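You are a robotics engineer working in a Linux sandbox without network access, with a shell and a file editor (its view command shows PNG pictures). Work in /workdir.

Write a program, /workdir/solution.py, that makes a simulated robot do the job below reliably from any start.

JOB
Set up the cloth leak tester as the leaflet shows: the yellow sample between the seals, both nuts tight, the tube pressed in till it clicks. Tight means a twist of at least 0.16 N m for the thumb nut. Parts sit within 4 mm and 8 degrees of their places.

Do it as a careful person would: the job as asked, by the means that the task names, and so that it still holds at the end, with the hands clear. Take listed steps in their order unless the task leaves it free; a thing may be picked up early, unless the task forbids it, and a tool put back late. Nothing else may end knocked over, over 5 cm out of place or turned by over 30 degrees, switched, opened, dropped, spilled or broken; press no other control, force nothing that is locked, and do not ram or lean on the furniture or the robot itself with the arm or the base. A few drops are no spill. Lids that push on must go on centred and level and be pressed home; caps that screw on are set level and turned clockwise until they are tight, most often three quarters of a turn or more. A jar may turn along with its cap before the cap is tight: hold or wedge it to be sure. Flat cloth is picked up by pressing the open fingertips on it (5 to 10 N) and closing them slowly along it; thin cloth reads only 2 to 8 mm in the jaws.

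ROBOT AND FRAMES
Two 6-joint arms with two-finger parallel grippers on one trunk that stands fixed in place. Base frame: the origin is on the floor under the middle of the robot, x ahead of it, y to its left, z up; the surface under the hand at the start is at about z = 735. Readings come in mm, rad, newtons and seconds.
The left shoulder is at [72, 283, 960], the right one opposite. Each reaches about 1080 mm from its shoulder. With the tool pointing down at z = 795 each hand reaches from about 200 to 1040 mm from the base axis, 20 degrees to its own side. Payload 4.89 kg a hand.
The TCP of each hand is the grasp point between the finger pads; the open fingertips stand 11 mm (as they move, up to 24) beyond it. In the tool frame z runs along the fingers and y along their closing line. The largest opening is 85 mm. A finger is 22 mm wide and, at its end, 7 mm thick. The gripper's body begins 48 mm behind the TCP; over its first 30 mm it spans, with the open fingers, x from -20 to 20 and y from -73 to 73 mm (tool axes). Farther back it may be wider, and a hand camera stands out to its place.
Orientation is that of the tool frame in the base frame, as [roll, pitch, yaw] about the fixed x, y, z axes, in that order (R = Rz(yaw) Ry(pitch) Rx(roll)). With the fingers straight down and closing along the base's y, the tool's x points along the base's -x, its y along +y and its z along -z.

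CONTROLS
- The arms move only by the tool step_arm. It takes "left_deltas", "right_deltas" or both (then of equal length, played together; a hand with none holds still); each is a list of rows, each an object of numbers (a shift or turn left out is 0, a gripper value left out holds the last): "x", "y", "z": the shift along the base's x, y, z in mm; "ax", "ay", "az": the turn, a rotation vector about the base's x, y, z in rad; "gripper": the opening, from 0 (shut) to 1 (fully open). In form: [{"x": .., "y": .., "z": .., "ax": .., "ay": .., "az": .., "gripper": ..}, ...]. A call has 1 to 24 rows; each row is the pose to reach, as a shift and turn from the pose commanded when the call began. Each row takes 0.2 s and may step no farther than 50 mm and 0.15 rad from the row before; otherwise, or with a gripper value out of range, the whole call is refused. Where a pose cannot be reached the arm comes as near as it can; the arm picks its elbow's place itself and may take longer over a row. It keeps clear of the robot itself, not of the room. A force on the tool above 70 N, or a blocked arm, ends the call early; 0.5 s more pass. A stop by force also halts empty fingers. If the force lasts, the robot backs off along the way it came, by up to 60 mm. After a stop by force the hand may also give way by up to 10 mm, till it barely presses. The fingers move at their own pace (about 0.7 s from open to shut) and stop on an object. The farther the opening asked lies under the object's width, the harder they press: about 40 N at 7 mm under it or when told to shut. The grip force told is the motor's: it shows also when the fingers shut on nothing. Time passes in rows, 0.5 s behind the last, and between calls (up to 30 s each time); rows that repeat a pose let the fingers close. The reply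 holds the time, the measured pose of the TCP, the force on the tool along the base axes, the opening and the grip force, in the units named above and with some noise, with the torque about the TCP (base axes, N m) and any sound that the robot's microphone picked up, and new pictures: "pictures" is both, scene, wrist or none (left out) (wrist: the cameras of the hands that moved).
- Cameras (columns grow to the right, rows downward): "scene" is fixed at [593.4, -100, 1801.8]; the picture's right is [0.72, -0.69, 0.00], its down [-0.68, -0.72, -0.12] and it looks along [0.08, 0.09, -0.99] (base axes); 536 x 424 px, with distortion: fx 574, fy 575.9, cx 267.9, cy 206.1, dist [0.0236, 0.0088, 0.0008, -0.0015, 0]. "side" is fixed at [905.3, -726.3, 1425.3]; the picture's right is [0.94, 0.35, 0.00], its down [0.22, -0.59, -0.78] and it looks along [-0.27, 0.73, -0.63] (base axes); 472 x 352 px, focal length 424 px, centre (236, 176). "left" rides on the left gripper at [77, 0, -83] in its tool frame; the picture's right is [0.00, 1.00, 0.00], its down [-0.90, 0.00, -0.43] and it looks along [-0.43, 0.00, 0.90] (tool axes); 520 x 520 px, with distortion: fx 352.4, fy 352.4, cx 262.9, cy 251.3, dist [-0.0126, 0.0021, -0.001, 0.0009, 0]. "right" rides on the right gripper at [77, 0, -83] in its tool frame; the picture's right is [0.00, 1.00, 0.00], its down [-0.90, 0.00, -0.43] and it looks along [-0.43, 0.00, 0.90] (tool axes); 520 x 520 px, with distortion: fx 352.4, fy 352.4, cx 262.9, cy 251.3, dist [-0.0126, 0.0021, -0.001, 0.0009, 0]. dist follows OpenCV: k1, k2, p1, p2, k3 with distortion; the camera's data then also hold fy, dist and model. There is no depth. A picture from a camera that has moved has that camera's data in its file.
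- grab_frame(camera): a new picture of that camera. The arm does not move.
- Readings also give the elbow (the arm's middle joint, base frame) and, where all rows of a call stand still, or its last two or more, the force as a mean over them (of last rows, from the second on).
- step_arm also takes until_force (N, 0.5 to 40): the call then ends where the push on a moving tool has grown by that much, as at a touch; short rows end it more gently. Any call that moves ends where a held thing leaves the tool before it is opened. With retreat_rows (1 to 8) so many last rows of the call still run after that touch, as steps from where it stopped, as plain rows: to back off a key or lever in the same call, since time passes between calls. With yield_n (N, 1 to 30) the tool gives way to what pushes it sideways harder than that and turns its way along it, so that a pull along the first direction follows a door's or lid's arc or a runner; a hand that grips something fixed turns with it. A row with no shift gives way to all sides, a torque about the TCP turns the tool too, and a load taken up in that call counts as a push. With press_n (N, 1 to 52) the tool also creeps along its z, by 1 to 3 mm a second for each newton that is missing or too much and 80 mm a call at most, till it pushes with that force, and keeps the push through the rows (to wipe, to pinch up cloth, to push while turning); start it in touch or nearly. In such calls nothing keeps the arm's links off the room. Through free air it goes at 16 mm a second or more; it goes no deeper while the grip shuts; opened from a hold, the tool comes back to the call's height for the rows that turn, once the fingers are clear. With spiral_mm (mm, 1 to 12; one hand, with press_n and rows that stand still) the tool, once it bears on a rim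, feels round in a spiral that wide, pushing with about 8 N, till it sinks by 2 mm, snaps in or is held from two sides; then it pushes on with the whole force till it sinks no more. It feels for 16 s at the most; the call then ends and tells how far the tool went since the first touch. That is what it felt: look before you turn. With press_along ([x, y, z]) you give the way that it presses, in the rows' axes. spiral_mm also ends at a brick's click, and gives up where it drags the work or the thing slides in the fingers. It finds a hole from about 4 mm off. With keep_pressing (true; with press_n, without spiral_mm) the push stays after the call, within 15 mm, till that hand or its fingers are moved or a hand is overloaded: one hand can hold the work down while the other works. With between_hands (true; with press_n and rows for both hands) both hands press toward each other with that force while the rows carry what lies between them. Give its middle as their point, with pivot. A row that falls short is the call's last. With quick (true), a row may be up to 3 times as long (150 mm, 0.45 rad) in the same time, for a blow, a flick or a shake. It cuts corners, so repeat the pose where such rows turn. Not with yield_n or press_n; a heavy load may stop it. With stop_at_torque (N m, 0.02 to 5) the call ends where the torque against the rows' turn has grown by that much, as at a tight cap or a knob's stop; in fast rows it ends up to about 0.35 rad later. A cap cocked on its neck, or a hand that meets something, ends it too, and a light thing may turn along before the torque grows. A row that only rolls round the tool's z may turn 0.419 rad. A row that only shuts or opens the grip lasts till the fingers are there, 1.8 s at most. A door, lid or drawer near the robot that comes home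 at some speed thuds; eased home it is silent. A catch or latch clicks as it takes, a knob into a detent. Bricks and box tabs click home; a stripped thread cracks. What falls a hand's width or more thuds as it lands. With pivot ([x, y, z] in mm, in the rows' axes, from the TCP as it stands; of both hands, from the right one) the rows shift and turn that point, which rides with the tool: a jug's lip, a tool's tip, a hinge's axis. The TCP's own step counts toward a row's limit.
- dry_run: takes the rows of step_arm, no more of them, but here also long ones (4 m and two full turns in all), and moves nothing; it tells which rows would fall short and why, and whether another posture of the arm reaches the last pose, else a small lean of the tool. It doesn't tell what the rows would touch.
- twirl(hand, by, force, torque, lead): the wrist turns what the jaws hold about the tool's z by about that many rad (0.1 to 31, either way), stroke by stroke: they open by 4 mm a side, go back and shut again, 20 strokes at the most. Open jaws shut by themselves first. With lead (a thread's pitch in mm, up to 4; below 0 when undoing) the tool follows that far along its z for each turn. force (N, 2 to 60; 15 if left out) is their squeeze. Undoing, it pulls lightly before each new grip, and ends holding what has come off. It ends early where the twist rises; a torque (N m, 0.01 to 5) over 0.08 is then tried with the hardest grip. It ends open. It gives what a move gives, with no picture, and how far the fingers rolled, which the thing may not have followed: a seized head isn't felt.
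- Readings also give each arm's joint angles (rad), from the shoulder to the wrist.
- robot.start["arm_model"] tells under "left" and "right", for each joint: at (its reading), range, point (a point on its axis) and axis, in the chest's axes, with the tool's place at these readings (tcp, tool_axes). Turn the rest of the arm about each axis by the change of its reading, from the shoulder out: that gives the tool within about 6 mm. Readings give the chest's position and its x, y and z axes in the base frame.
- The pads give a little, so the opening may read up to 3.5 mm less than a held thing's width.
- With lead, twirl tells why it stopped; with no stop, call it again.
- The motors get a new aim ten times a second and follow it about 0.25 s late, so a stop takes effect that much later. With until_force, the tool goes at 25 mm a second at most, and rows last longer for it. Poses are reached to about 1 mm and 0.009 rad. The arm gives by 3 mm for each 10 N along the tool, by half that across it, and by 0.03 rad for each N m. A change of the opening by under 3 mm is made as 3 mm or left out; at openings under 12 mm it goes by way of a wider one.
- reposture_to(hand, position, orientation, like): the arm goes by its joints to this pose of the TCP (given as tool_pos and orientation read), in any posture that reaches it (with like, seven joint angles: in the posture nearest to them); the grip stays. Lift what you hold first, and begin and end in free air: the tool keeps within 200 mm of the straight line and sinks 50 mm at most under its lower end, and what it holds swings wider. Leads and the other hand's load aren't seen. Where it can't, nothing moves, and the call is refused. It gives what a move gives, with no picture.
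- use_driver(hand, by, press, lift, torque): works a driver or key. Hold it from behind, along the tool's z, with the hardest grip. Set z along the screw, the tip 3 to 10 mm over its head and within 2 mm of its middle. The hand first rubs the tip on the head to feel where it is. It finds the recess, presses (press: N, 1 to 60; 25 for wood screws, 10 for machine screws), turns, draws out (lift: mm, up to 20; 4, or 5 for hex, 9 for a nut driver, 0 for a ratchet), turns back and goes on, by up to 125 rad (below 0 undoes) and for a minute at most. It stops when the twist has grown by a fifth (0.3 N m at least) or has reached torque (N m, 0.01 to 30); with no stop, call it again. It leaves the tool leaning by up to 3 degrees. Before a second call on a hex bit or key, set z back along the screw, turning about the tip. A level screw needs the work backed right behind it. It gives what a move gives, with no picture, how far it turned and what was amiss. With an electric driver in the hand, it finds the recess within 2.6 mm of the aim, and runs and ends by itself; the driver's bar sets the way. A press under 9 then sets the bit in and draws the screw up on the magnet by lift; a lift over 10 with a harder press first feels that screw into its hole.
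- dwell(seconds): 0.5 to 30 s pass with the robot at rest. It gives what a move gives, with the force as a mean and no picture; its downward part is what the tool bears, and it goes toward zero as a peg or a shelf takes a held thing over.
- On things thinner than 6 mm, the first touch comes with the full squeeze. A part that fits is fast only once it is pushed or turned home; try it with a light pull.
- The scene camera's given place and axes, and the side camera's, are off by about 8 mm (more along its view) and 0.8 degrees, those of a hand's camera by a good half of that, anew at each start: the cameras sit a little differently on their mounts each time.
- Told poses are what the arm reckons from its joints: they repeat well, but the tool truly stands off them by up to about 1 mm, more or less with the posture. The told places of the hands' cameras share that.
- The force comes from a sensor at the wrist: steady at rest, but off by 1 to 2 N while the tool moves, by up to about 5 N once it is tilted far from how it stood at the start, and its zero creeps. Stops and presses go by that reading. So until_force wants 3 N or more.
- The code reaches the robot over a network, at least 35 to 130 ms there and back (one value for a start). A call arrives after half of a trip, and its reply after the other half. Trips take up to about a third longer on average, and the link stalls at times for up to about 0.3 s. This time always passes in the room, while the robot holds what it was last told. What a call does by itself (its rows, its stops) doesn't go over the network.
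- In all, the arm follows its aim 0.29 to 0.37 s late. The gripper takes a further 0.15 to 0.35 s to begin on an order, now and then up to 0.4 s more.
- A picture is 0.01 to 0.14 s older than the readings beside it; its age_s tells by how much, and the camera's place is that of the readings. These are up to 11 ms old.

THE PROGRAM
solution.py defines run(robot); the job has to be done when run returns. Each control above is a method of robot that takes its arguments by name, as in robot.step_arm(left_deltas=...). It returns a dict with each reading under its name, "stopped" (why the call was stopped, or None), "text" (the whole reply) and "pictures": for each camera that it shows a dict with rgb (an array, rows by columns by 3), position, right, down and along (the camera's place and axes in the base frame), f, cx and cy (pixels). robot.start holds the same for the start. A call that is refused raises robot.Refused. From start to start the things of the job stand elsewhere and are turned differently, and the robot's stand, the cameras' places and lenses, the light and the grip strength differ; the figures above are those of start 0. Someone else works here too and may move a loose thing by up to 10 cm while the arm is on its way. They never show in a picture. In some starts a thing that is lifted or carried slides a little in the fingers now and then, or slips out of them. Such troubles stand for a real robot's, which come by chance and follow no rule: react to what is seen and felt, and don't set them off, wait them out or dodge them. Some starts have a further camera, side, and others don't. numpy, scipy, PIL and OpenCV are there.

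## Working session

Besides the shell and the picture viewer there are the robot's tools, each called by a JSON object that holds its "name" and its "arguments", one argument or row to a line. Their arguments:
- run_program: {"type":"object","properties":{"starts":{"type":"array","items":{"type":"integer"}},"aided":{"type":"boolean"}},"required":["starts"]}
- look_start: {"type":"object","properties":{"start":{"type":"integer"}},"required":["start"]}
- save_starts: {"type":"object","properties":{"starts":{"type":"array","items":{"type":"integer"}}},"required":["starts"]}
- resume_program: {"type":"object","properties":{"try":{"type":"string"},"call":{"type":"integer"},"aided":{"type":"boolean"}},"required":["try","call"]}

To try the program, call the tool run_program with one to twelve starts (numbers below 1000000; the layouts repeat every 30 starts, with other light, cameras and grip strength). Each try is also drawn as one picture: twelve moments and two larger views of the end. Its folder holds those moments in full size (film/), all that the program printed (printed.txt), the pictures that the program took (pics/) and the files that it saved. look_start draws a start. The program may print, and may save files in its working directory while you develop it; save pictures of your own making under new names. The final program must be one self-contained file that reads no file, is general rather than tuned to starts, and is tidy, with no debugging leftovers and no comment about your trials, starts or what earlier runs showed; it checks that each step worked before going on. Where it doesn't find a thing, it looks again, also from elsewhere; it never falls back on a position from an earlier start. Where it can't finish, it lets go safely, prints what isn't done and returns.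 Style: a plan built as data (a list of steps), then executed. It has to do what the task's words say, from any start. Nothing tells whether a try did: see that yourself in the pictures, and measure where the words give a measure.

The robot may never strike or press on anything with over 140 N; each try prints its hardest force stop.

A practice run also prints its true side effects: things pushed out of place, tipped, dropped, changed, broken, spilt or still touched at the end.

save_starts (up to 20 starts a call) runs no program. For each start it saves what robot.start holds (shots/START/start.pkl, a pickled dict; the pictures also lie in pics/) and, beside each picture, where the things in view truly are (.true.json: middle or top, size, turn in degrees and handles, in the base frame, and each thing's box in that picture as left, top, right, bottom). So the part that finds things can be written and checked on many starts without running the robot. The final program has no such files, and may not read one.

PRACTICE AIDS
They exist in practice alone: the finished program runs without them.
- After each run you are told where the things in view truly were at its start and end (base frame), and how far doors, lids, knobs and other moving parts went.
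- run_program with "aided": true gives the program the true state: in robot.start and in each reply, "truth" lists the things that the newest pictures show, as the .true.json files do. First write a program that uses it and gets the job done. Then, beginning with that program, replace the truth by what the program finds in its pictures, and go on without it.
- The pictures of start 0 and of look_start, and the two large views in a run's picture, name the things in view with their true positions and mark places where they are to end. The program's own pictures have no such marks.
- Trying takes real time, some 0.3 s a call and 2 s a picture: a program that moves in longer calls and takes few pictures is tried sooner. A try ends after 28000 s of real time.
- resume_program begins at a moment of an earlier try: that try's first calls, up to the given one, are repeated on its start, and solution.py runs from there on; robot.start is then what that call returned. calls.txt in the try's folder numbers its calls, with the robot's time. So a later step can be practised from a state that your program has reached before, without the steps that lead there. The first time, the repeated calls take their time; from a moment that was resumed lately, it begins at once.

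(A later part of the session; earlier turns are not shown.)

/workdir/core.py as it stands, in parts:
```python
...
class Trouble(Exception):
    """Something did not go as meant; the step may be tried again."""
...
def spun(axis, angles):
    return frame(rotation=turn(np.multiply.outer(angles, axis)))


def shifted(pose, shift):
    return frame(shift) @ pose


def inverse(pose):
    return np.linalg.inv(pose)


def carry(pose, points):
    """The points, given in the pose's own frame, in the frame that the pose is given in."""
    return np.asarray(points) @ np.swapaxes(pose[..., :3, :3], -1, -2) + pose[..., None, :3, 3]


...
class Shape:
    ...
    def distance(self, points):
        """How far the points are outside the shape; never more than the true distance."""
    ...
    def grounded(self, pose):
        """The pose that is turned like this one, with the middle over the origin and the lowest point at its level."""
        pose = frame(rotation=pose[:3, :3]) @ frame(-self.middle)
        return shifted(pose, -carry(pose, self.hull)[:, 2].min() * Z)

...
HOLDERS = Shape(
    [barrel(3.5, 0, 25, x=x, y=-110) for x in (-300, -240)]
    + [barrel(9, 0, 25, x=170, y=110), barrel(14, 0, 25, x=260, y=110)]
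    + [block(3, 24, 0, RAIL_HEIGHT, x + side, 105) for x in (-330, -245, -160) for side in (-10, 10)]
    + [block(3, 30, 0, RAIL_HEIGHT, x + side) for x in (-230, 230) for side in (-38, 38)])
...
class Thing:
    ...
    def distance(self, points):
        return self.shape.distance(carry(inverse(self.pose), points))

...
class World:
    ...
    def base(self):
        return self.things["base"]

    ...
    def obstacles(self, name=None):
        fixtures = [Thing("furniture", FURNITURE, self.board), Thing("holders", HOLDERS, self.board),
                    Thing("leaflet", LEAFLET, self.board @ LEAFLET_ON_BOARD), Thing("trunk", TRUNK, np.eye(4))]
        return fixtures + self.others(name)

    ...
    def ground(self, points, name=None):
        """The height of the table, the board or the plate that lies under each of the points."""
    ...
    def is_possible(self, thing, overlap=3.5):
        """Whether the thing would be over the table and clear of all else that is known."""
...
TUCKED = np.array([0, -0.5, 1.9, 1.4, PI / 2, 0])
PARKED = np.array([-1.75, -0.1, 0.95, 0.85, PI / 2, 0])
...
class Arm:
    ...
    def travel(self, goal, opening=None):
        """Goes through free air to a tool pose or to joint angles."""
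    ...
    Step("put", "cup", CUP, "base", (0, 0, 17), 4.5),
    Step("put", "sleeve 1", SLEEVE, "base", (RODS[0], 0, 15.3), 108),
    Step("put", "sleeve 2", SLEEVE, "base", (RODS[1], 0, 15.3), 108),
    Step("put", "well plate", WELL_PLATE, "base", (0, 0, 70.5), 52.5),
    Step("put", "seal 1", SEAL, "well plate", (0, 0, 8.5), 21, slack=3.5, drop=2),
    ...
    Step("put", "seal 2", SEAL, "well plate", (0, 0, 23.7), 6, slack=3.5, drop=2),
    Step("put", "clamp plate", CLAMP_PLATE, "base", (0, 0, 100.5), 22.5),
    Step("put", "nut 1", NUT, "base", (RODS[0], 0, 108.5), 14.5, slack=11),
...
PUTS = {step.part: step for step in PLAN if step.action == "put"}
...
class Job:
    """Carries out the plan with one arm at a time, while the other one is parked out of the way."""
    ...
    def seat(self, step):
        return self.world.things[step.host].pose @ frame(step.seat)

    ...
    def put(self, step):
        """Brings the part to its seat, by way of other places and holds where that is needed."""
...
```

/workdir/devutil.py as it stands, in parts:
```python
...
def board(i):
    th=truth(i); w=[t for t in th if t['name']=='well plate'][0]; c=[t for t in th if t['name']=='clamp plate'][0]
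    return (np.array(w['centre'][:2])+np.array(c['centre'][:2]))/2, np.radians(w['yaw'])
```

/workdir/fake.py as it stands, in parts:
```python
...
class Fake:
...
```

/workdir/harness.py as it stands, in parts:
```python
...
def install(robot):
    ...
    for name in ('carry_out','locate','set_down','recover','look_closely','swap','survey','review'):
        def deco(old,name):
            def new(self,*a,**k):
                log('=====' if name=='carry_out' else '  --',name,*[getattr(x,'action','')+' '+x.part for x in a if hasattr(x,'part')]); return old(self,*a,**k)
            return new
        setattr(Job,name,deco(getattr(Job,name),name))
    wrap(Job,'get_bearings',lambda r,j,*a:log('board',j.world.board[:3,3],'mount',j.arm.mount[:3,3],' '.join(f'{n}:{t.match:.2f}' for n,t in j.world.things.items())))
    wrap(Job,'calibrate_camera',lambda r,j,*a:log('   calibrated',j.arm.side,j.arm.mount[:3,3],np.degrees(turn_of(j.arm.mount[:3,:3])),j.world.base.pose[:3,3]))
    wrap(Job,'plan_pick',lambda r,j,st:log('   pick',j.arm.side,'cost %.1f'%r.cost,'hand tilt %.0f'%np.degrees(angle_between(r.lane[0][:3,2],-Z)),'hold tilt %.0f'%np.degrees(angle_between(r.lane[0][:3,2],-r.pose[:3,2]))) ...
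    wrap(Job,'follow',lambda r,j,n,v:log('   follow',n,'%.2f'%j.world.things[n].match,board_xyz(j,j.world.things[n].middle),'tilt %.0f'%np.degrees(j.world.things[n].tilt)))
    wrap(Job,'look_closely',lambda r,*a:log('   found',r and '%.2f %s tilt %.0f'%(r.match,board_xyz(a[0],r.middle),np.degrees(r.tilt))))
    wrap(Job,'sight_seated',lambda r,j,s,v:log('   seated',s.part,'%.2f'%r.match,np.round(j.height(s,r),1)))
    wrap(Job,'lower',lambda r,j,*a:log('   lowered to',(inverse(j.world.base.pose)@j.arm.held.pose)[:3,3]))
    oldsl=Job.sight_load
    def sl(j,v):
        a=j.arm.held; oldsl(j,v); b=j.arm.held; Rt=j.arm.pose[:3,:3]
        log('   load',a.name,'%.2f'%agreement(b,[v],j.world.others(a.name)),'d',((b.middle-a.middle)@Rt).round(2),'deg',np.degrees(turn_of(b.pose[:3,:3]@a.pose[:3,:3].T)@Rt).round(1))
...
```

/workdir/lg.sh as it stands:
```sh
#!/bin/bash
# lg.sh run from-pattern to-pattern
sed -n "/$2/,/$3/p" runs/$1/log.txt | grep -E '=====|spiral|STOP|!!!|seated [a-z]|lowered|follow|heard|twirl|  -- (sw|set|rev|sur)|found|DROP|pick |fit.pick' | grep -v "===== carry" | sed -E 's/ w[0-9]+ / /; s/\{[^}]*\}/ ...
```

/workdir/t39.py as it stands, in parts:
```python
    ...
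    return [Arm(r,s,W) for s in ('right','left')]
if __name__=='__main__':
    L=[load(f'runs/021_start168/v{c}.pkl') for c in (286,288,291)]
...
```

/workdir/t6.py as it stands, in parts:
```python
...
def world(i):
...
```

```bash
cd /workdir && cat > t40.py <<'EOF'
"""kinematic test of fallen/moved parts"""
import sys,time,fake,t6,pickle
from core import *
np.set_printoptions(suppress=True,precision=1)
def case(seed):
    rng=np.random.default_rng(seed); i=int(rng.integers(30)); name=rng.choice(['cup','sleeve 1','well plate','seal 1','hoop','clamp plate','nut 1','tube','tube','funnel','funnel'])
    f=fake.Fake(i); f.shape=None; J=f.job=Job(f); W=t6.world(i); J.world.board[:]=W.board; J.world.things=W.things; W=J.world
    J.arm.is_calibrated=J.idle.is_calibrated=True; J.idle.travel(PARKED); J.arm.travel(TUCKED)
    for s in PUTS.values():
        if s.part==name: break
        W.things[s.part]=Thing(s.part,s.shape,J.seat(s)); J.seated[s.part]=s,0
    if name not in W.things: return None
    t=W.things[name]; S=s.shape
    for _ in range(200):
        share=rng.choice([0,rng.random()]); p=t.middle+share*(W.base.middle-t.middle)+np.r_[rng.uniform(-80,80,2),0]
        tilt=rng.choice([0]+[x for x in S.fallen if x>.5]*2)
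        pose=shifted(S.grounded(spun(Z,rng.uniform(0,6.3))@spun(Y,tilt)),np.r_[p[:2],W.ground(p[None],name)[0]])
        c=Thing(name,S,pose); pts=np.vstack([carry(pose,S.hull),c.middle])
        hold=W.obstacles()[1]
        if W.is_possible(c,0.3) and W.obstacles()[0].distance(pts).min()>-.3 and hold.distance(pts).min()>0 and c.distance(carry(W.board,np.array(HOLDERS.solids[:,:3]))).min()>3: break
    else: return None
    W.things[name]=c; f.shape=S
    return J,s,i,c
if __name__=='__main__':
  for seed in (range(int(sys.argv[1]),int(sys.argv[2])) if len(sys.argv)==3 else map(int,sys.argv[2:])):
    x=case(seed)
    if not x: continue
    J,s,i,c=x; t0=time.time(); n=[0]; old=J.set_down
    def sd(): n[0]+=1; old()
    J.set_down=sd
    def loc(step): raise Trouble('lost')
    J.locate=loc
    try: J.put(s); r='ok'
    except Trouble as e: r='FAIL '+str(e)
    print(seed,'L',i,s.part,carry(inverse(J.world.board),[c.middle])[0].round(),'tilt %.0f'%np.degrees(c.tilt),J.arm.side[0],'rests',n[0],r,'%.0fs'%(time.time()-t0),flush=True)
EOF
export OMP_NUM_THREADS=1; nohup python3 t40.py 0 200 > /tmp/t40.txt 2>&1 &
cd /workdir; ./lg.sh 021_start153 "put nut 1" "put nut 2" 200 | head -30; ./lg.sh 021_start161 "put seal 1" "put clamp" 130 | head -50
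```

```text
 follow nut 1 0.81 [ 157.6 -123.4 8.3] tilt 0
 fit[pick_up] nut 1 0.70 tool deg [ 0. -0. 0.]
241 t618 20r err [ 0. 1. 11.8] z 889.0 w 28.5 33.5 STOP row 12: force 
 lowered to [-58.4 0.35 113.49]
 seated nut 1 0.79 [5.4 0.6]
 seated nut 1 0.75 [5.8 0.6]
248 t696 twirl err [-0.2 1.3 -2.3] z 886.1 w 41.9 0.0 fingers rolled: 17.628 | strokes: 7
 seated nut 1 0.49 [0.7 0.7]
251 t764 twirl err [ 0.3 2.3 -2.9] z 885.2 w 41.9 0.1 fingers rolled: 15.708 | strokes: 6
 seated nut 1 0.23 [-1.2 0.6]
254 t812 twirl err [ 0.2 1.8 -0.4] z 887.4 w 41.9 0.1 STOP the twist at the wrist rose to the torque asked for fingers rolled: 7.138 | strokes: 5
 seated nut 1 0.41 [0.8 0.3]
!!! Trouble: the nut 1 did not come tight
 seated nut 1 0.53 [1.2 0.7]
262 t840 twirl err [-0.3 0.1 0.1] z 883.1 w 42.2 0.2 STOP the twist at the wrist rose to the torque asked for fingers rolled: 0.0 | strokes: 2
 seated nut 1 0.55 [-0.2 0.8]
 seated nut 1 0.57 [0.8 0.5]
 -- review
 seated nut 1 0.79 [-1.1 0.4]
 follow seal 1 0.79 [-160.3 104.7 11. ] tilt 0
 fit[pick_up] seal 1 0.81 tool deg [ 0. -0.1 0. ]
109 t293 4r err [-0.5 0.3 -0.1] z 809.7 w 25.7 0.1 STOP row 4: the held thing left the tool 
!!! Trouble: the seal 1 slipped out of the fingers
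 found 0.84 [-160.3 104.9 11.2] tilt 0
 follow seal 1 0.84 [-160.2 104.8 11.4] tilt 0
 fit[pick_up] seal 1 0.84 tool deg [-0. -0. -0.]
125 t333 4r err [ 0.1 -0.4 -0.7] z 809.1 w 25.9 0.1 STOP row 4: the held thing left the tool 
!!! Trouble: the seal 1 slipped out of the fingers
 found 0.85 [-159.3 106.8 11. ] tilt 0
 follow seal 1 0.85 [-159.3 106.7 11.3] tilt 0
 fit[pick_up] seal 1 0.86 tool deg [-0. -0.1 -0. ]
150 t394 12r err [-0.2 -0.1 6.6] z 848.9 w 28.9 7.3 STOP row 10: force 
 lowered to [-0.49 -0.29 79.58]
 seated seal 1 0.85 [-0.1 0.2]
 follow hoop 0.74 [-330.5 104.7 12.4] tilt 0
 fit[pick_up] hoop 0.86 tool deg [-0. -0.1 0. ]
168 t437 20r err [0.3 0.1 5.9] z 855.4 w 44.3 19.8 STOP row 18: force 
 lowered to [ 0.02 0.58 85.1 ]
 seated hoop 0.82 [0.7 0.7]
 follow seal 2 0.79 [-245.4 104.6 11.1] tilt 0
 fit[pick_up] seal 2 0.83 tool deg [ 0. -0.1 0. ]
177 t458 4r err [ -0.4 0. -15.8] z 794.4 w 26.5 0.1 STOP row 3: the held thing left the tool 
!!! Trouble: the seal 2 slipped out of the fingers
 found 0.83 [-244.8 104.1 12. ] tilt 1
 follow seal 2 0.82 [-245. 104.3 11.6] tilt 0
 fit[pick_up] seal 2 0.85 tool deg [-0. -0. 0.]
201 t516 12r err [0.3 0.6 9.6] z 866.8 w 28.9 7.5 STOP row 8: force 
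 lowered to [-0.48 0.43 97.42]
203 t534 3r err [-0.7 0.5 -3.3] z 863.7 w 29.2 8.4 the right tool went since the first touch: [-1.0, 0.8, -0.4]
204 t536 6r err [-0.2 0.6 7.4] z 863.9 w 28.9 7.6 STOP row 5: force 
 lowered to [-1.61 -0.29 94.94]
 seated seal 2 0.35 [-0.3 0.2]
 -- review
 seated seal 2 0.42 [-0.6 0.1]
!!! Trouble: the seal 2 does not sit where it should
 found 0.85 [-1.8 19.5 97.5] tilt 0
 seated seal 2 0.80 [-1. 1.1]
```

View /workdir/runs/021_start161/film.png

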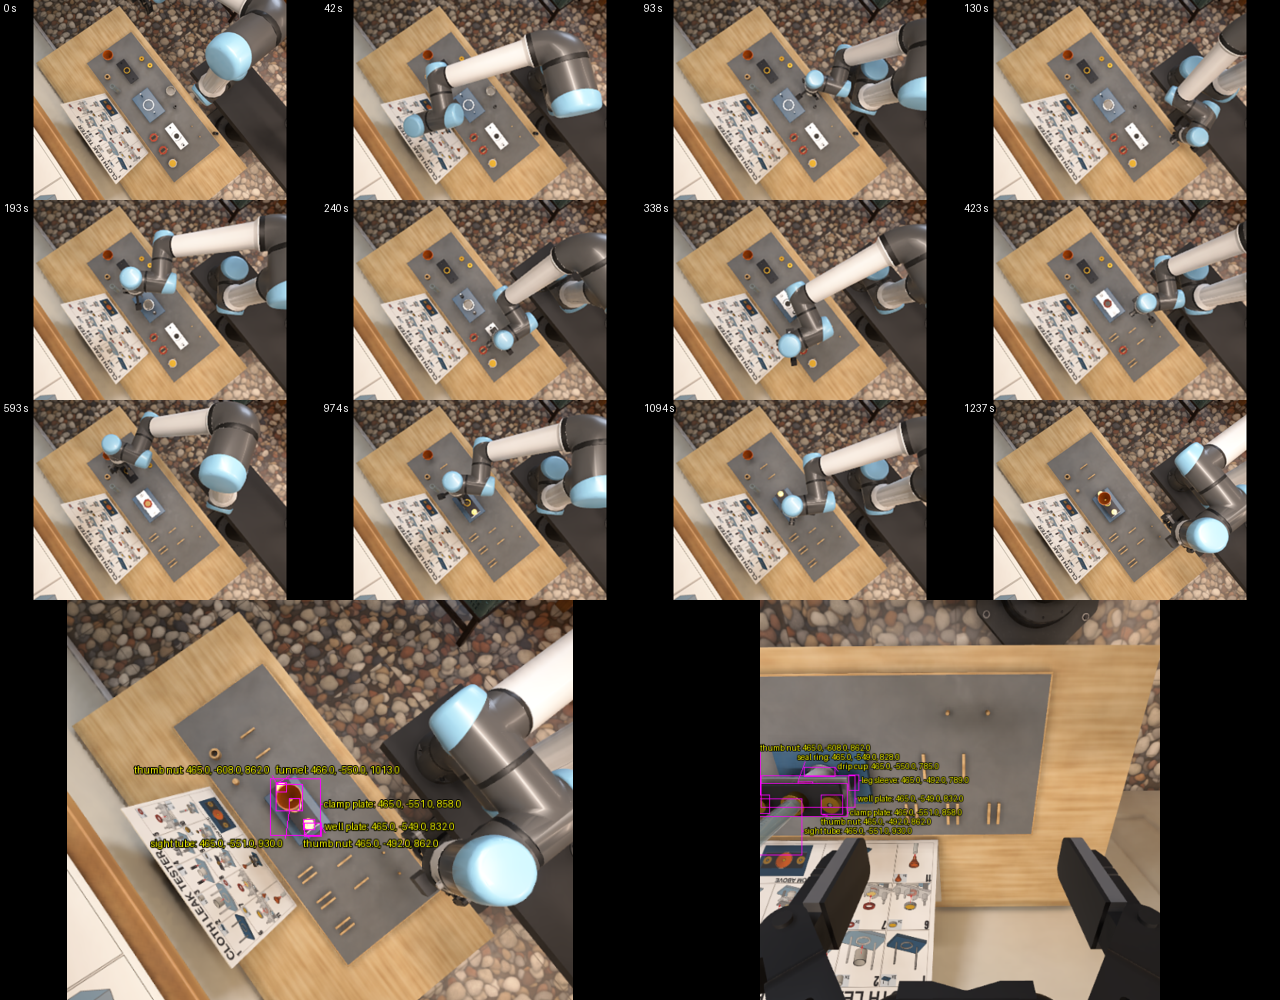

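```bash
cd /workdir; tail -30 /tmp/t40.txt; wc -l /tmp/t40.txt; ps aux | grep t40 | head; wc -l src/*.py core.py; ls runs
```

```text
0 L 25 tube [80. 90. 75.] tilt 0 r rests 0 ok 0s
1 L 14 clamp plate [ 43. -23.  27.] tilt 0 r rests 0 ok 6s
2 L 25 well plate [-223.  -97.   15.] tilt 0 r rests 0 ok 0s
3 /tmp/t40.txt
agent     9192  0.0  0.0   4320  2684 ?        S    12:59   0:00 grep t40
   100 src/10_geometry.py
   259 src/20_shapes.py
    90 src/30_body.py
   302 src/40_vision.py
   145 src/50_world.py
   242 src/60_arm.py
   119 src/65_grasp.py
    40 src/70_job.py
   514 src/80_run.py
  1811 core.py
  3622 total
003_start25
004_start4
005_start4
006_start1
006_start12
006_start25
007_start4
008_start4
009_start4
010_start4
011_start4
012_start4
013_start1
013_start4
014_start38
014_start42
014_start48
014_start51
014_start55
014_start59
015_start33
015_start39
015_start46
015_start48
015_start51
015_start55
016_start33
017_start63
017_start64
017_start66
017_start72
017_start77
017_start85
018_start100
018_start104
018_start107
018_start110
019_start63
019_start66
020_start100
020_start121
020_start132
020_start145
021_start121
021_start153
021_start158
021_start161
021_start168
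021_start171
```

```bash
cd /workdir; cat src/10_geometry.py src/20_shapes.py
```

```text
"""Sets up the cloth leak tester as its leaflet shows.

The parts are known by their shapes. They are found by fitting those shapes to the edges in the
hand camera's pictures, and every part is carried through the same cycle: look, grip, look at it in
the fingers, feel it into its seat, let go, look again. Lengths are in mm, angles in rad.
"""
from contextlib import suppress
from dataclasses import dataclass, replace
from functools import cached_property, lru_cache
from itertools import product

import cv2
import numpy as np
from scipy.optimize import least_squares
from scipy.spatial.transform import Rotation

PI = np.pi
FAR = 1e4
X, Y, Z = np.eye(3)


class Trouble(Exception):
    """Something did not go as meant; the step may be tried again."""


class NoWay(Trouble):
    """The arm cannot get there, and has not moved."""


class Missing(Trouble):
    """A part was sought all over the table in vain."""


# ---------------------------------------------------------------------------------------- geometry

def turn(vector):
    return Rotation.from_rotvec(vector).as_matrix()


def turn_of(rotation):
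    return Rotation.from_matrix(rotation).as_rotvec()


def frame(position=(0, 0, 0), rotation=np.eye(3)):
    """A pose, or a stack of poses, as a 4 x 4 matrix."""
    position, rotation = np.asarray(position, float), np.asarray(rotation, float)
    pose = np.zeros(np.broadcast_shapes(position.shape[:-1], rotation.shape[:-2]) + (4, 4))
    pose[..., :3, :3], pose[..., :3, 3], pose[..., 3, 3] = rotation, position, 1
    return pose


def spun(axis, angles):
    return frame(rotation=turn(np.multiply.outer(angles, axis)))


def shifted(pose, shift):
    return frame(shift) @ pose


def inverse(pose):
    return np.linalg.inv(pose)


def carry(pose, points):
    """The points, given in the pose's own frame, in the frame that the pose is given in."""
    return np.asarray(points) @ np.swapaxes(pose[..., :3, :3], -1, -2) + pose[..., None, :3, 3]


def norm(vectors):
    return np.linalg.norm(vectors, axis=-1)


def unit(vectors):
    return vectors / (norm(vectors)[..., None] + 1e-12)


def angle_between(a, b):
    return np.arccos(np.clip((a * b).sum(-1), -1, 1))


def swing(a, b):
    """The smallest rotation that takes direction a to direction b."""
    return turn(unit(np.cross(a, b)) * angle_between(a, b))


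def apart(a, b):
    """The distance and the angle between two poses."""
    return norm(a[..., :3, 3] - b[..., :3, 3]), norm(turn_of(a[..., :3, :3] @ np.swapaxes(b[..., :3, :3], -1, -2)))


def span(half, step):
    """Evenly spaced values to both sides of zero."""
    count = int(half / step + 0.01)
    return np.arange(-count, count + 1) * step


def grid(*ranges):
    return np.stack(np.meshgrid(*ranges, indexing="ij"), -1).reshape(-1, len(ranges)).astype(float)


# ------------------------------------------------------------------------------------------ shapes

def block(half_x, half_y, bottom, top, x=0, y=0):
    """A solid is a box cut down to a ring: x, y, z of its middle, half sizes, outer and inner radius."""
    return x, y, (bottom + top) / 2, half_x, half_y, (top - bottom) / 2, FAR, -FAR


def barrel(radius, bottom, top, bore=-FAR, x=0, y=0, half_y=FAR):
    return x, y, (bottom + top) / 2, radius, min(radius, half_y), (top - bottom) / 2, radius, bore


def arc(radius, z, x=0, start=0, sweep=2 * PI):
    """An edge is a row of points, each with the direction of the edge there."""
    count = int(np.clip(radius * sweep / 2.5, 14, 48))
    a = start + (np.arange(count) + 0.5) * sweep / count
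    return np.c_[x + radius * np.cos(a), radius * np.sin(a), z + 0 * a, -np.sin(a), np.cos(a), 0 * a]


def line(a, b):
    a, b = np.array(a, float), np.array(b, float)
    count = int(np.clip(norm(b - a) / 2.5, 2, 24))
    along = (np.arange(count)[:, None] + 1) / (count + 1)
    return np.c_[a + along * (b - a), np.tile(unit(b - a), (count, 1))]


def rectangle(half_x, half_y, z):
    corners = [(half_x, half_y, z), (-half_x, half_y, z), (-half_x, -half_y, z), (half_x, -half_y, z)]
    return np.vstack([line(corners[i - 1], corners[i]) for i in range(4)])


@dataclass(eq=False)
class Shape:
    """A rigid thing in its own frame: z up, the origin in the middle of its foot."""
    solids: list
    edges: list = ()        # sharp edges
    flanks: list = ()       # round walls with an outline: x, bottom, top, radius below, radius above
    paint: tuple = ()       # its telling colour, and points on it that have that colour
    contrast: float = 7     # the step in grey levels from which on its edges count as clear
    round: bool = True
    reversible: bool = False
    clear: bool = False     # its far edges show through it, as those of glass do from close by
    fallen: tuple = ()      # tilts at which it comes to rest when it is not upright
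    grip: tuple = ()        # width in the jaws, and the heights between which it has that width
    tips: tuple = ()        # heights down to which the fingertips may reach, best first
    sink: float = 0         # how much deeper than that they are pressed when they take it
    squeeze: float = 9      # how far under its width the jaws are driven
    squash: float = 0       # how far it gives way to them
    lean: float = 1.5       # how much is lost for each rad by which the fingers lean

    def __post_init__(self):
        self.solids = np.array(self.solids, float)
        low = (self.solids[:, :3] - self.solids[:, 3:6]).min(0)
        high = (self.solids[:, :3] + self.solids[:, 3:6]).max(0)
        self.middle, self.half, self.height = (low + high) / 2, (high - low) / 2, high[2]
        self.flat = self.half[2] < self.half[0] / 3

    @property
    def held_width(self):
        return self.grip[0] - self.squash - 0.5

    def distance(self, points):
        """How far the points are outside the shape; never more than the true distance."""
        offset = points[..., None, :] - self.solids[:, :3]
        out = np.abs(offset) - self.solids[:, 3:6]
        radius = np.hypot(offset[..., 0], offset[..., 1])
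        opening = np.sqrt(np.maximum(np.maximum(self.solids[:, 7], 0) ** 2 - self.solids[:, 4] ** 2, 0))
        ring = np.maximum(radius - self.solids[:, 6], self.solids[:, 7] - radius)
        ring = np.where(opening > 0, np.maximum(ring, opening - np.abs(offset[..., 0])), ring)
        side = np.hypot(np.maximum(out[..., 0], 0), np.maximum(out[..., 1], 0))
        side = np.maximum(side + np.minimum(out[..., :2].max(-1), 0), ring)
        outside = np.hypot(np.maximum(side, 0), np.maximum(out[..., 2], 0))
        return (outside + np.minimum(np.maximum(side, out[..., 2]), 0)).min(-1)

    def hides(self, points, eye, skin=0.4):
        """Which of the points cannot be seen from the eye, because the shape is in the way."""
        start = points[:, None] - self.solids[:, :3]
        way = (eye - points)[:, None] + 1e-9
        half = self.solids[:, 3:6] - skin
        ends = np.stack([(-half - start) / way, (half - start) / way])
        enter, leave = np.maximum(ends.min(0).max(-1), 0), np.minimum(ends.max(0).min(-1), 1)
        length = (way[..., :2] ** 2).sum(-1)
        nearest = -(start[..., :2] * way[..., :2]).sum(-1) / length
        miss = (start[..., :2] ** 2).sum(-1) - nearest ** 2 * length
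        outer, inner = (np.sqrt(np.maximum(np.maximum(radius, 0) ** 2 - miss, 0) / length)
                        for radius in (self.solids[:, 6] - skin, self.solids[:, 7] + skin))
        enter, leave = np.maximum(enter, nearest - outer), np.minimum(leave, nearest + outer)
        return ((leave > enter) & ((enter < nearest - inner) | (leave > nearest + inner))).any(1)

    def outline(self, eye):
        """The edges and outlines that show from the eye."""
        rows = list(self.edges)
        for x, bottom, top, below, above in self.flanks:
            radius = below + (above - below) * (eye[2] - bottom) / (top - bottom)
            away = np.hypot(eye[0] - x, eye[1])
            if abs(radius) < 0.8 * away:
                for a in np.arctan2(eye[1], eye[0] - x) + np.arccos(radius / away) * np.array([1, -1]):
                    out = np.array([np.cos(a), np.sin(a), 0])
                    rows.append(line(x * X + below * out + bottom * Z, x * X + above * out + top * Z))
        rows = np.vstack(rows)
        return rows if self.clear else rows[~self.hides(rows[:, :3], eye)]

    def grounded(self, pose):
        """The pose that is turned like this one, with the middle over the origin and the lowest point at its level."""
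        pose = frame(rotation=pose[:3, :3]) @ frame(-self.middle)
        return shifted(pose, -carry(pose, self.hull)[:, 2].min() * Z)

    @cached_property
    def plain(self):
        """The shape without its colour, which cannot be judged in the shade of the hand."""
        return replace(self, paint=("any", self.paint[1]))

    @cached_property
    def hull(self):
        """Points that span the outside of the shape."""
        points = []
        for x, y, z, half_x, half_y, half_z, radius, _ in self.solids:
            for level in np.linspace(z - half_z, z + half_z, 2 + int(half_z / 15)):
                rim = rectangle(half_x, half_y, level)[::4] if radius == FAR else arc(radius, level)[::3]
                points.append(rim[:, :3] + (x, y, 0))
        return np.vstack(points)


def spots(*edges):
    return np.vstack(edges)[::2, :3]


RODS = (-58, 58)

BASE = Shape(
    [block(85, 55, 0, 15), barrel(31, 15, 21.5, bore=26)] + [barrel(4, 15, 123, x=x) for x in RODS],
    [rectangle(84.6, 54.8, 15), arc(31, 21.5), arc(26, 21.5)], [(x, 25, 120, 3.9, 3.9) for x in RODS],
    ("blue", spots(rectangle(74, 44, 15))), round=False)
CUP = Shape(
    [barrel(25, 0, 45, bore=23.2), barrel(25, 0, 2)],
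    [arc(25.2, 45), arc(23.2, 45), arc(24.8, 0)], [(0, 0, 45, 24.9, 25.1)],
    ("white", spots(arc(24.2, 45), arc(25, 30), arc(25, 15))), fallen=(0.3, PI / 2, PI),
    grip=(50, 8, 45), tips=(24, 32), squeeze=4)
SLEEVE = Shape(
    [barrel(9.5, 0, 55, bore=4.3)],
    [arc(r, z) for r in (9.4, 4.3) for z in (0, 55)], [(0, 0, 55, 9.4, 9.4)],
    ("black", spots(*(arc(9.5, z) for z in (10, 22, 34, 46)), arc(2.5, 55))), reversible=True,
    fallen=(PI / 2,), grip=(19, 0, 55), tips=(41, 33))
WELL_PLATE = Shape(
    [block(72, 28, 0, 8), barrel(27.7, 8, 29.5, bore=23.5, half_y=19.5)]
    + [barrel(9.5, 8, 29.5, bore=4.4, x=x) for x in RODS],
    [rectangle(72, 28, 0), rectangle(72, 28, 7.8), arc(13.9, 7.8)]
    + [arc(r, 29.5, x) for r in (9.5, 4.4) for x in RODS]
    + [arc(r, 29.5, start=a - 0.75, sweep=1.5) for r in (27.7, 23.5) for a in (0, PI)],
    [(x, 8, 29.5, 9.5, 9.5) for x in RODS],
    ("metal", spots(rectangle(42, 22, 8))), round=False, grip=(56, 0, 8), tips=(-3, 0.8, 4))
SEAL = Shape(
    [barrel(22, 0, 6, bore=14)], [arc(r, z) for r in (22, 14) for z in (0, 6)], (),
    ("red", spots(arc(18, 6), arc(18, 0))), reversible=True,
    grip=(44, 0, 6), tips=(1,), sink=1.2, squeeze=17, squash=14.5, lean=6)
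HOOP = Shape(
    [barrel(22, 0, 9)], [arc(r, z) for r in (22.1, 17.8) for z in (0, 9)], (),
    ("yellow", spots(*(arc(r, z) for r in (6, 13) for z in (0, 9)))), reversible=True,
    grip=(44, 0, 9), tips=(1.5, 4), squeeze=5, lean=3)
CLAMP_PLATE = Shape(
    [block(72, 28, 0, 8), barrel(18, 8, 24, bore=13.2)],
    [rectangle(72, 28, 0), rectangle(72, 28, 7.8), arc(18, 23.8), arc(13.2, 23.8), arc(18, 8)]
    + [arc(4.5, 7.8, x) for x in RODS], [(0, 8, 24, 18, 18)],
    ("black", spots(rectangle(42, 22, 8))), round=False, grip=(56, 0, 8), tips=(-3, 0.8, 4))
NUT = Shape(
    [barrel(14.4, 4, 15, bore=4), barrel(8, 0, 4, bore=4)],
    [arc(14.2, 15), arc(4, 15), arc(14.2, 4), arc(8, 0), arc(4, 0)], [(0, 4, 15, 14.3, 14.3)],
    ("brass", spots(arc(7, 15), arc(11, 15), arc(11, 4))), fallen=(PI, PI / 2),
    grip=(28.5, 4, 15), tips=(4, 5.5))
TUBE = Shape(
    [barrel(12.5, 0, 150, bore=9.7)],
    [arc(r, z) for r in (12.4, 9.7) for z in (0, 150)], [(0, z, z + 75, 12.25, 12.25) for z in (0, 75)],
    ("glass", spots(*(arc(12.5, z) for z in (30, 60, 90, 120)))), contrast=3, reversible=True,
    fallen=(PI / 2,), grip=(25, 0, 150), tips=(125, 135), squeeze=7)
FUNNEL = Shape(
    [barrel(8, 0, 20), barrel(12.4, 20, 24), barrel(27.8, 49, 60, bore=25.8)]
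    + [barrel(12 + 0.63 * rise, 24 + rise, 29 + rise) for rise in range(0, 25, 5)],
    [arc(27.8, 60), arc(25.8, 60), arc(7.9, 0)],
    [(0, 0, 20, 8, 8), (0, 24, 49, 12, 27.8), (0, 49, 60, 27.8, 27.8)],
    ("orange", spots(arc(20, 49), arc(27.8, 54), arc(20, 36))), fallen=(1.19, PI),
    grip=(55.6, 49, 60), tips=(44, 48, 50.5), squeeze=5)

# What stands still, in the frame of the work board's top: x along it, y toward the leaflet.
BOARD_HALF = np.array([420, 165])
BOARD_THICK = 10.5
BOARD_TOP = 735 + BOARD_THICK
RAIL_HEIGHT = 8
BASE_ON_BOARD = frame((0, 20, 0))
FURNITURE = Shape(
    [block(*BOARD_HALF, -BOARD_THICK, 0), block(600, 305, -60, -BOARD_THICK, y=100),    # board and table
     block(2000, 50, -700, 1500, y=455), block(110, 45, 200, 350, x=-820, y=375),       # wall and door lever
     block(700, 135, 770, 1500, y=285)]                                                 # wall shelf
    + [block(25, out, 560 + 2 * out, 800, x=x, y=410 - out)                             # its brackets
       for x in (-455, 455) for out in (25, 50, 75, 100)])
HOLDERS = Shape(
    [barrel(3.5, 0, 25, x=x, y=-110) for x in (-300, -240)]
    + [barrel(9, 0, 25, x=170, y=110), barrel(14, 0, 25, x=260, y=110)]
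    + [block(3, 24, 0, RAIL_HEIGHT, x + side, 105) for x in (-330, -245, -160) for side in (-10, 10)]
    + [block(3, 30, 0, RAIL_HEIGHT, x + side) for x in (-230, 230) for side in (-38, 38)])
LEAFLET = Shape([block(225, 170, -60, 6, y=165)])
LEAFLET_ON_BOARD = frame((0, 178, -BOARD_THICK), turn(0.96 * X))
TRUNK = Shape([block(155, 560, 600, 800, x=25), barrel(60, 800, 1600)])


@dataclass(eq=False)
class Thing:
    name: str
    shape: Shape
    pose: np.ndarray
    match: float = 0        # how well it agreed with the pictures
    views: tuple = ()       # those pictures

    @property
    def middle(self):
        return carry(self.pose, [self.shape.middle])[0]

    def at(self, pose):
        return Thing(self.name, self.shape, pose)

    @property
    def tilt(self):
        """How far it is from upright."""
        tilt = angle_between(self.pose[:3, 2], Z)
        return min(tilt, PI - tilt) if self.shape.reversible else tilt

    @property
    def settled(self):
        """The thing, turned about its middle to the nearest tilt at which it can rest."""
        axis = self.pose[:3, 2]
        tilts = np.array([0, *self.shape.fallen] + [PI] * self.shape.reversible) - angle_between(axis, Z)
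        return self.nudged(np.r_[0, 0, 0, unit(np.cross(Z, axis)) * tilts[np.abs(tilts).argmin()]])

    def nudged(self, step):
        """The thing after a shift and a turn about its middle."""
        return self.at(frame(self.middle + step[:3], turn(step[3:])) @ shifted(self.pose, -self.middle))

    def is_near(self, points, reach):
        """Which of the points are within reach of the box round the thing."""
        out = np.abs((points - self.middle) @ self.pose[:3, :3]) - self.shape.half
        return (out[..., 0] < reach) & (out[..., 1] < reach) & (out[..., 2] < reach)

    def distance(self, points):
        return self.shape.distance(carry(inverse(self.pose), points))

    def hides(self, points, eye):
        local = carry(inverse(self.pose), np.vstack([points, eye]))
        return self.shape.hides(local[:-1], local[-1])

    def topped(self, parts):
        """The thing together with these parts, which stand upright on it."""
        solids, edges, flanks = [], [], []
        for part in [self, *parts]:
            x, _, z = (inverse(self.pose) @ part.pose)[:3, 3]
            solids += list(part.shape.solids + (x, 0, z, 0, 0, 0, 0, 0))
            edges += [edge + (x, 0, z, 0, 0, 0) for edge in part.shape.edges]
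            flanks += [np.add(flank, (x, z, z, 0, 0)) for flank in part.shape.flanks]
        paint = ("any", np.array(solids)[:, :3] + (0, 0, 20)) if parts else self.shape.paint
        return Thing(self.name, Shape(solids, edges, flanks, paint), self.pose)
```

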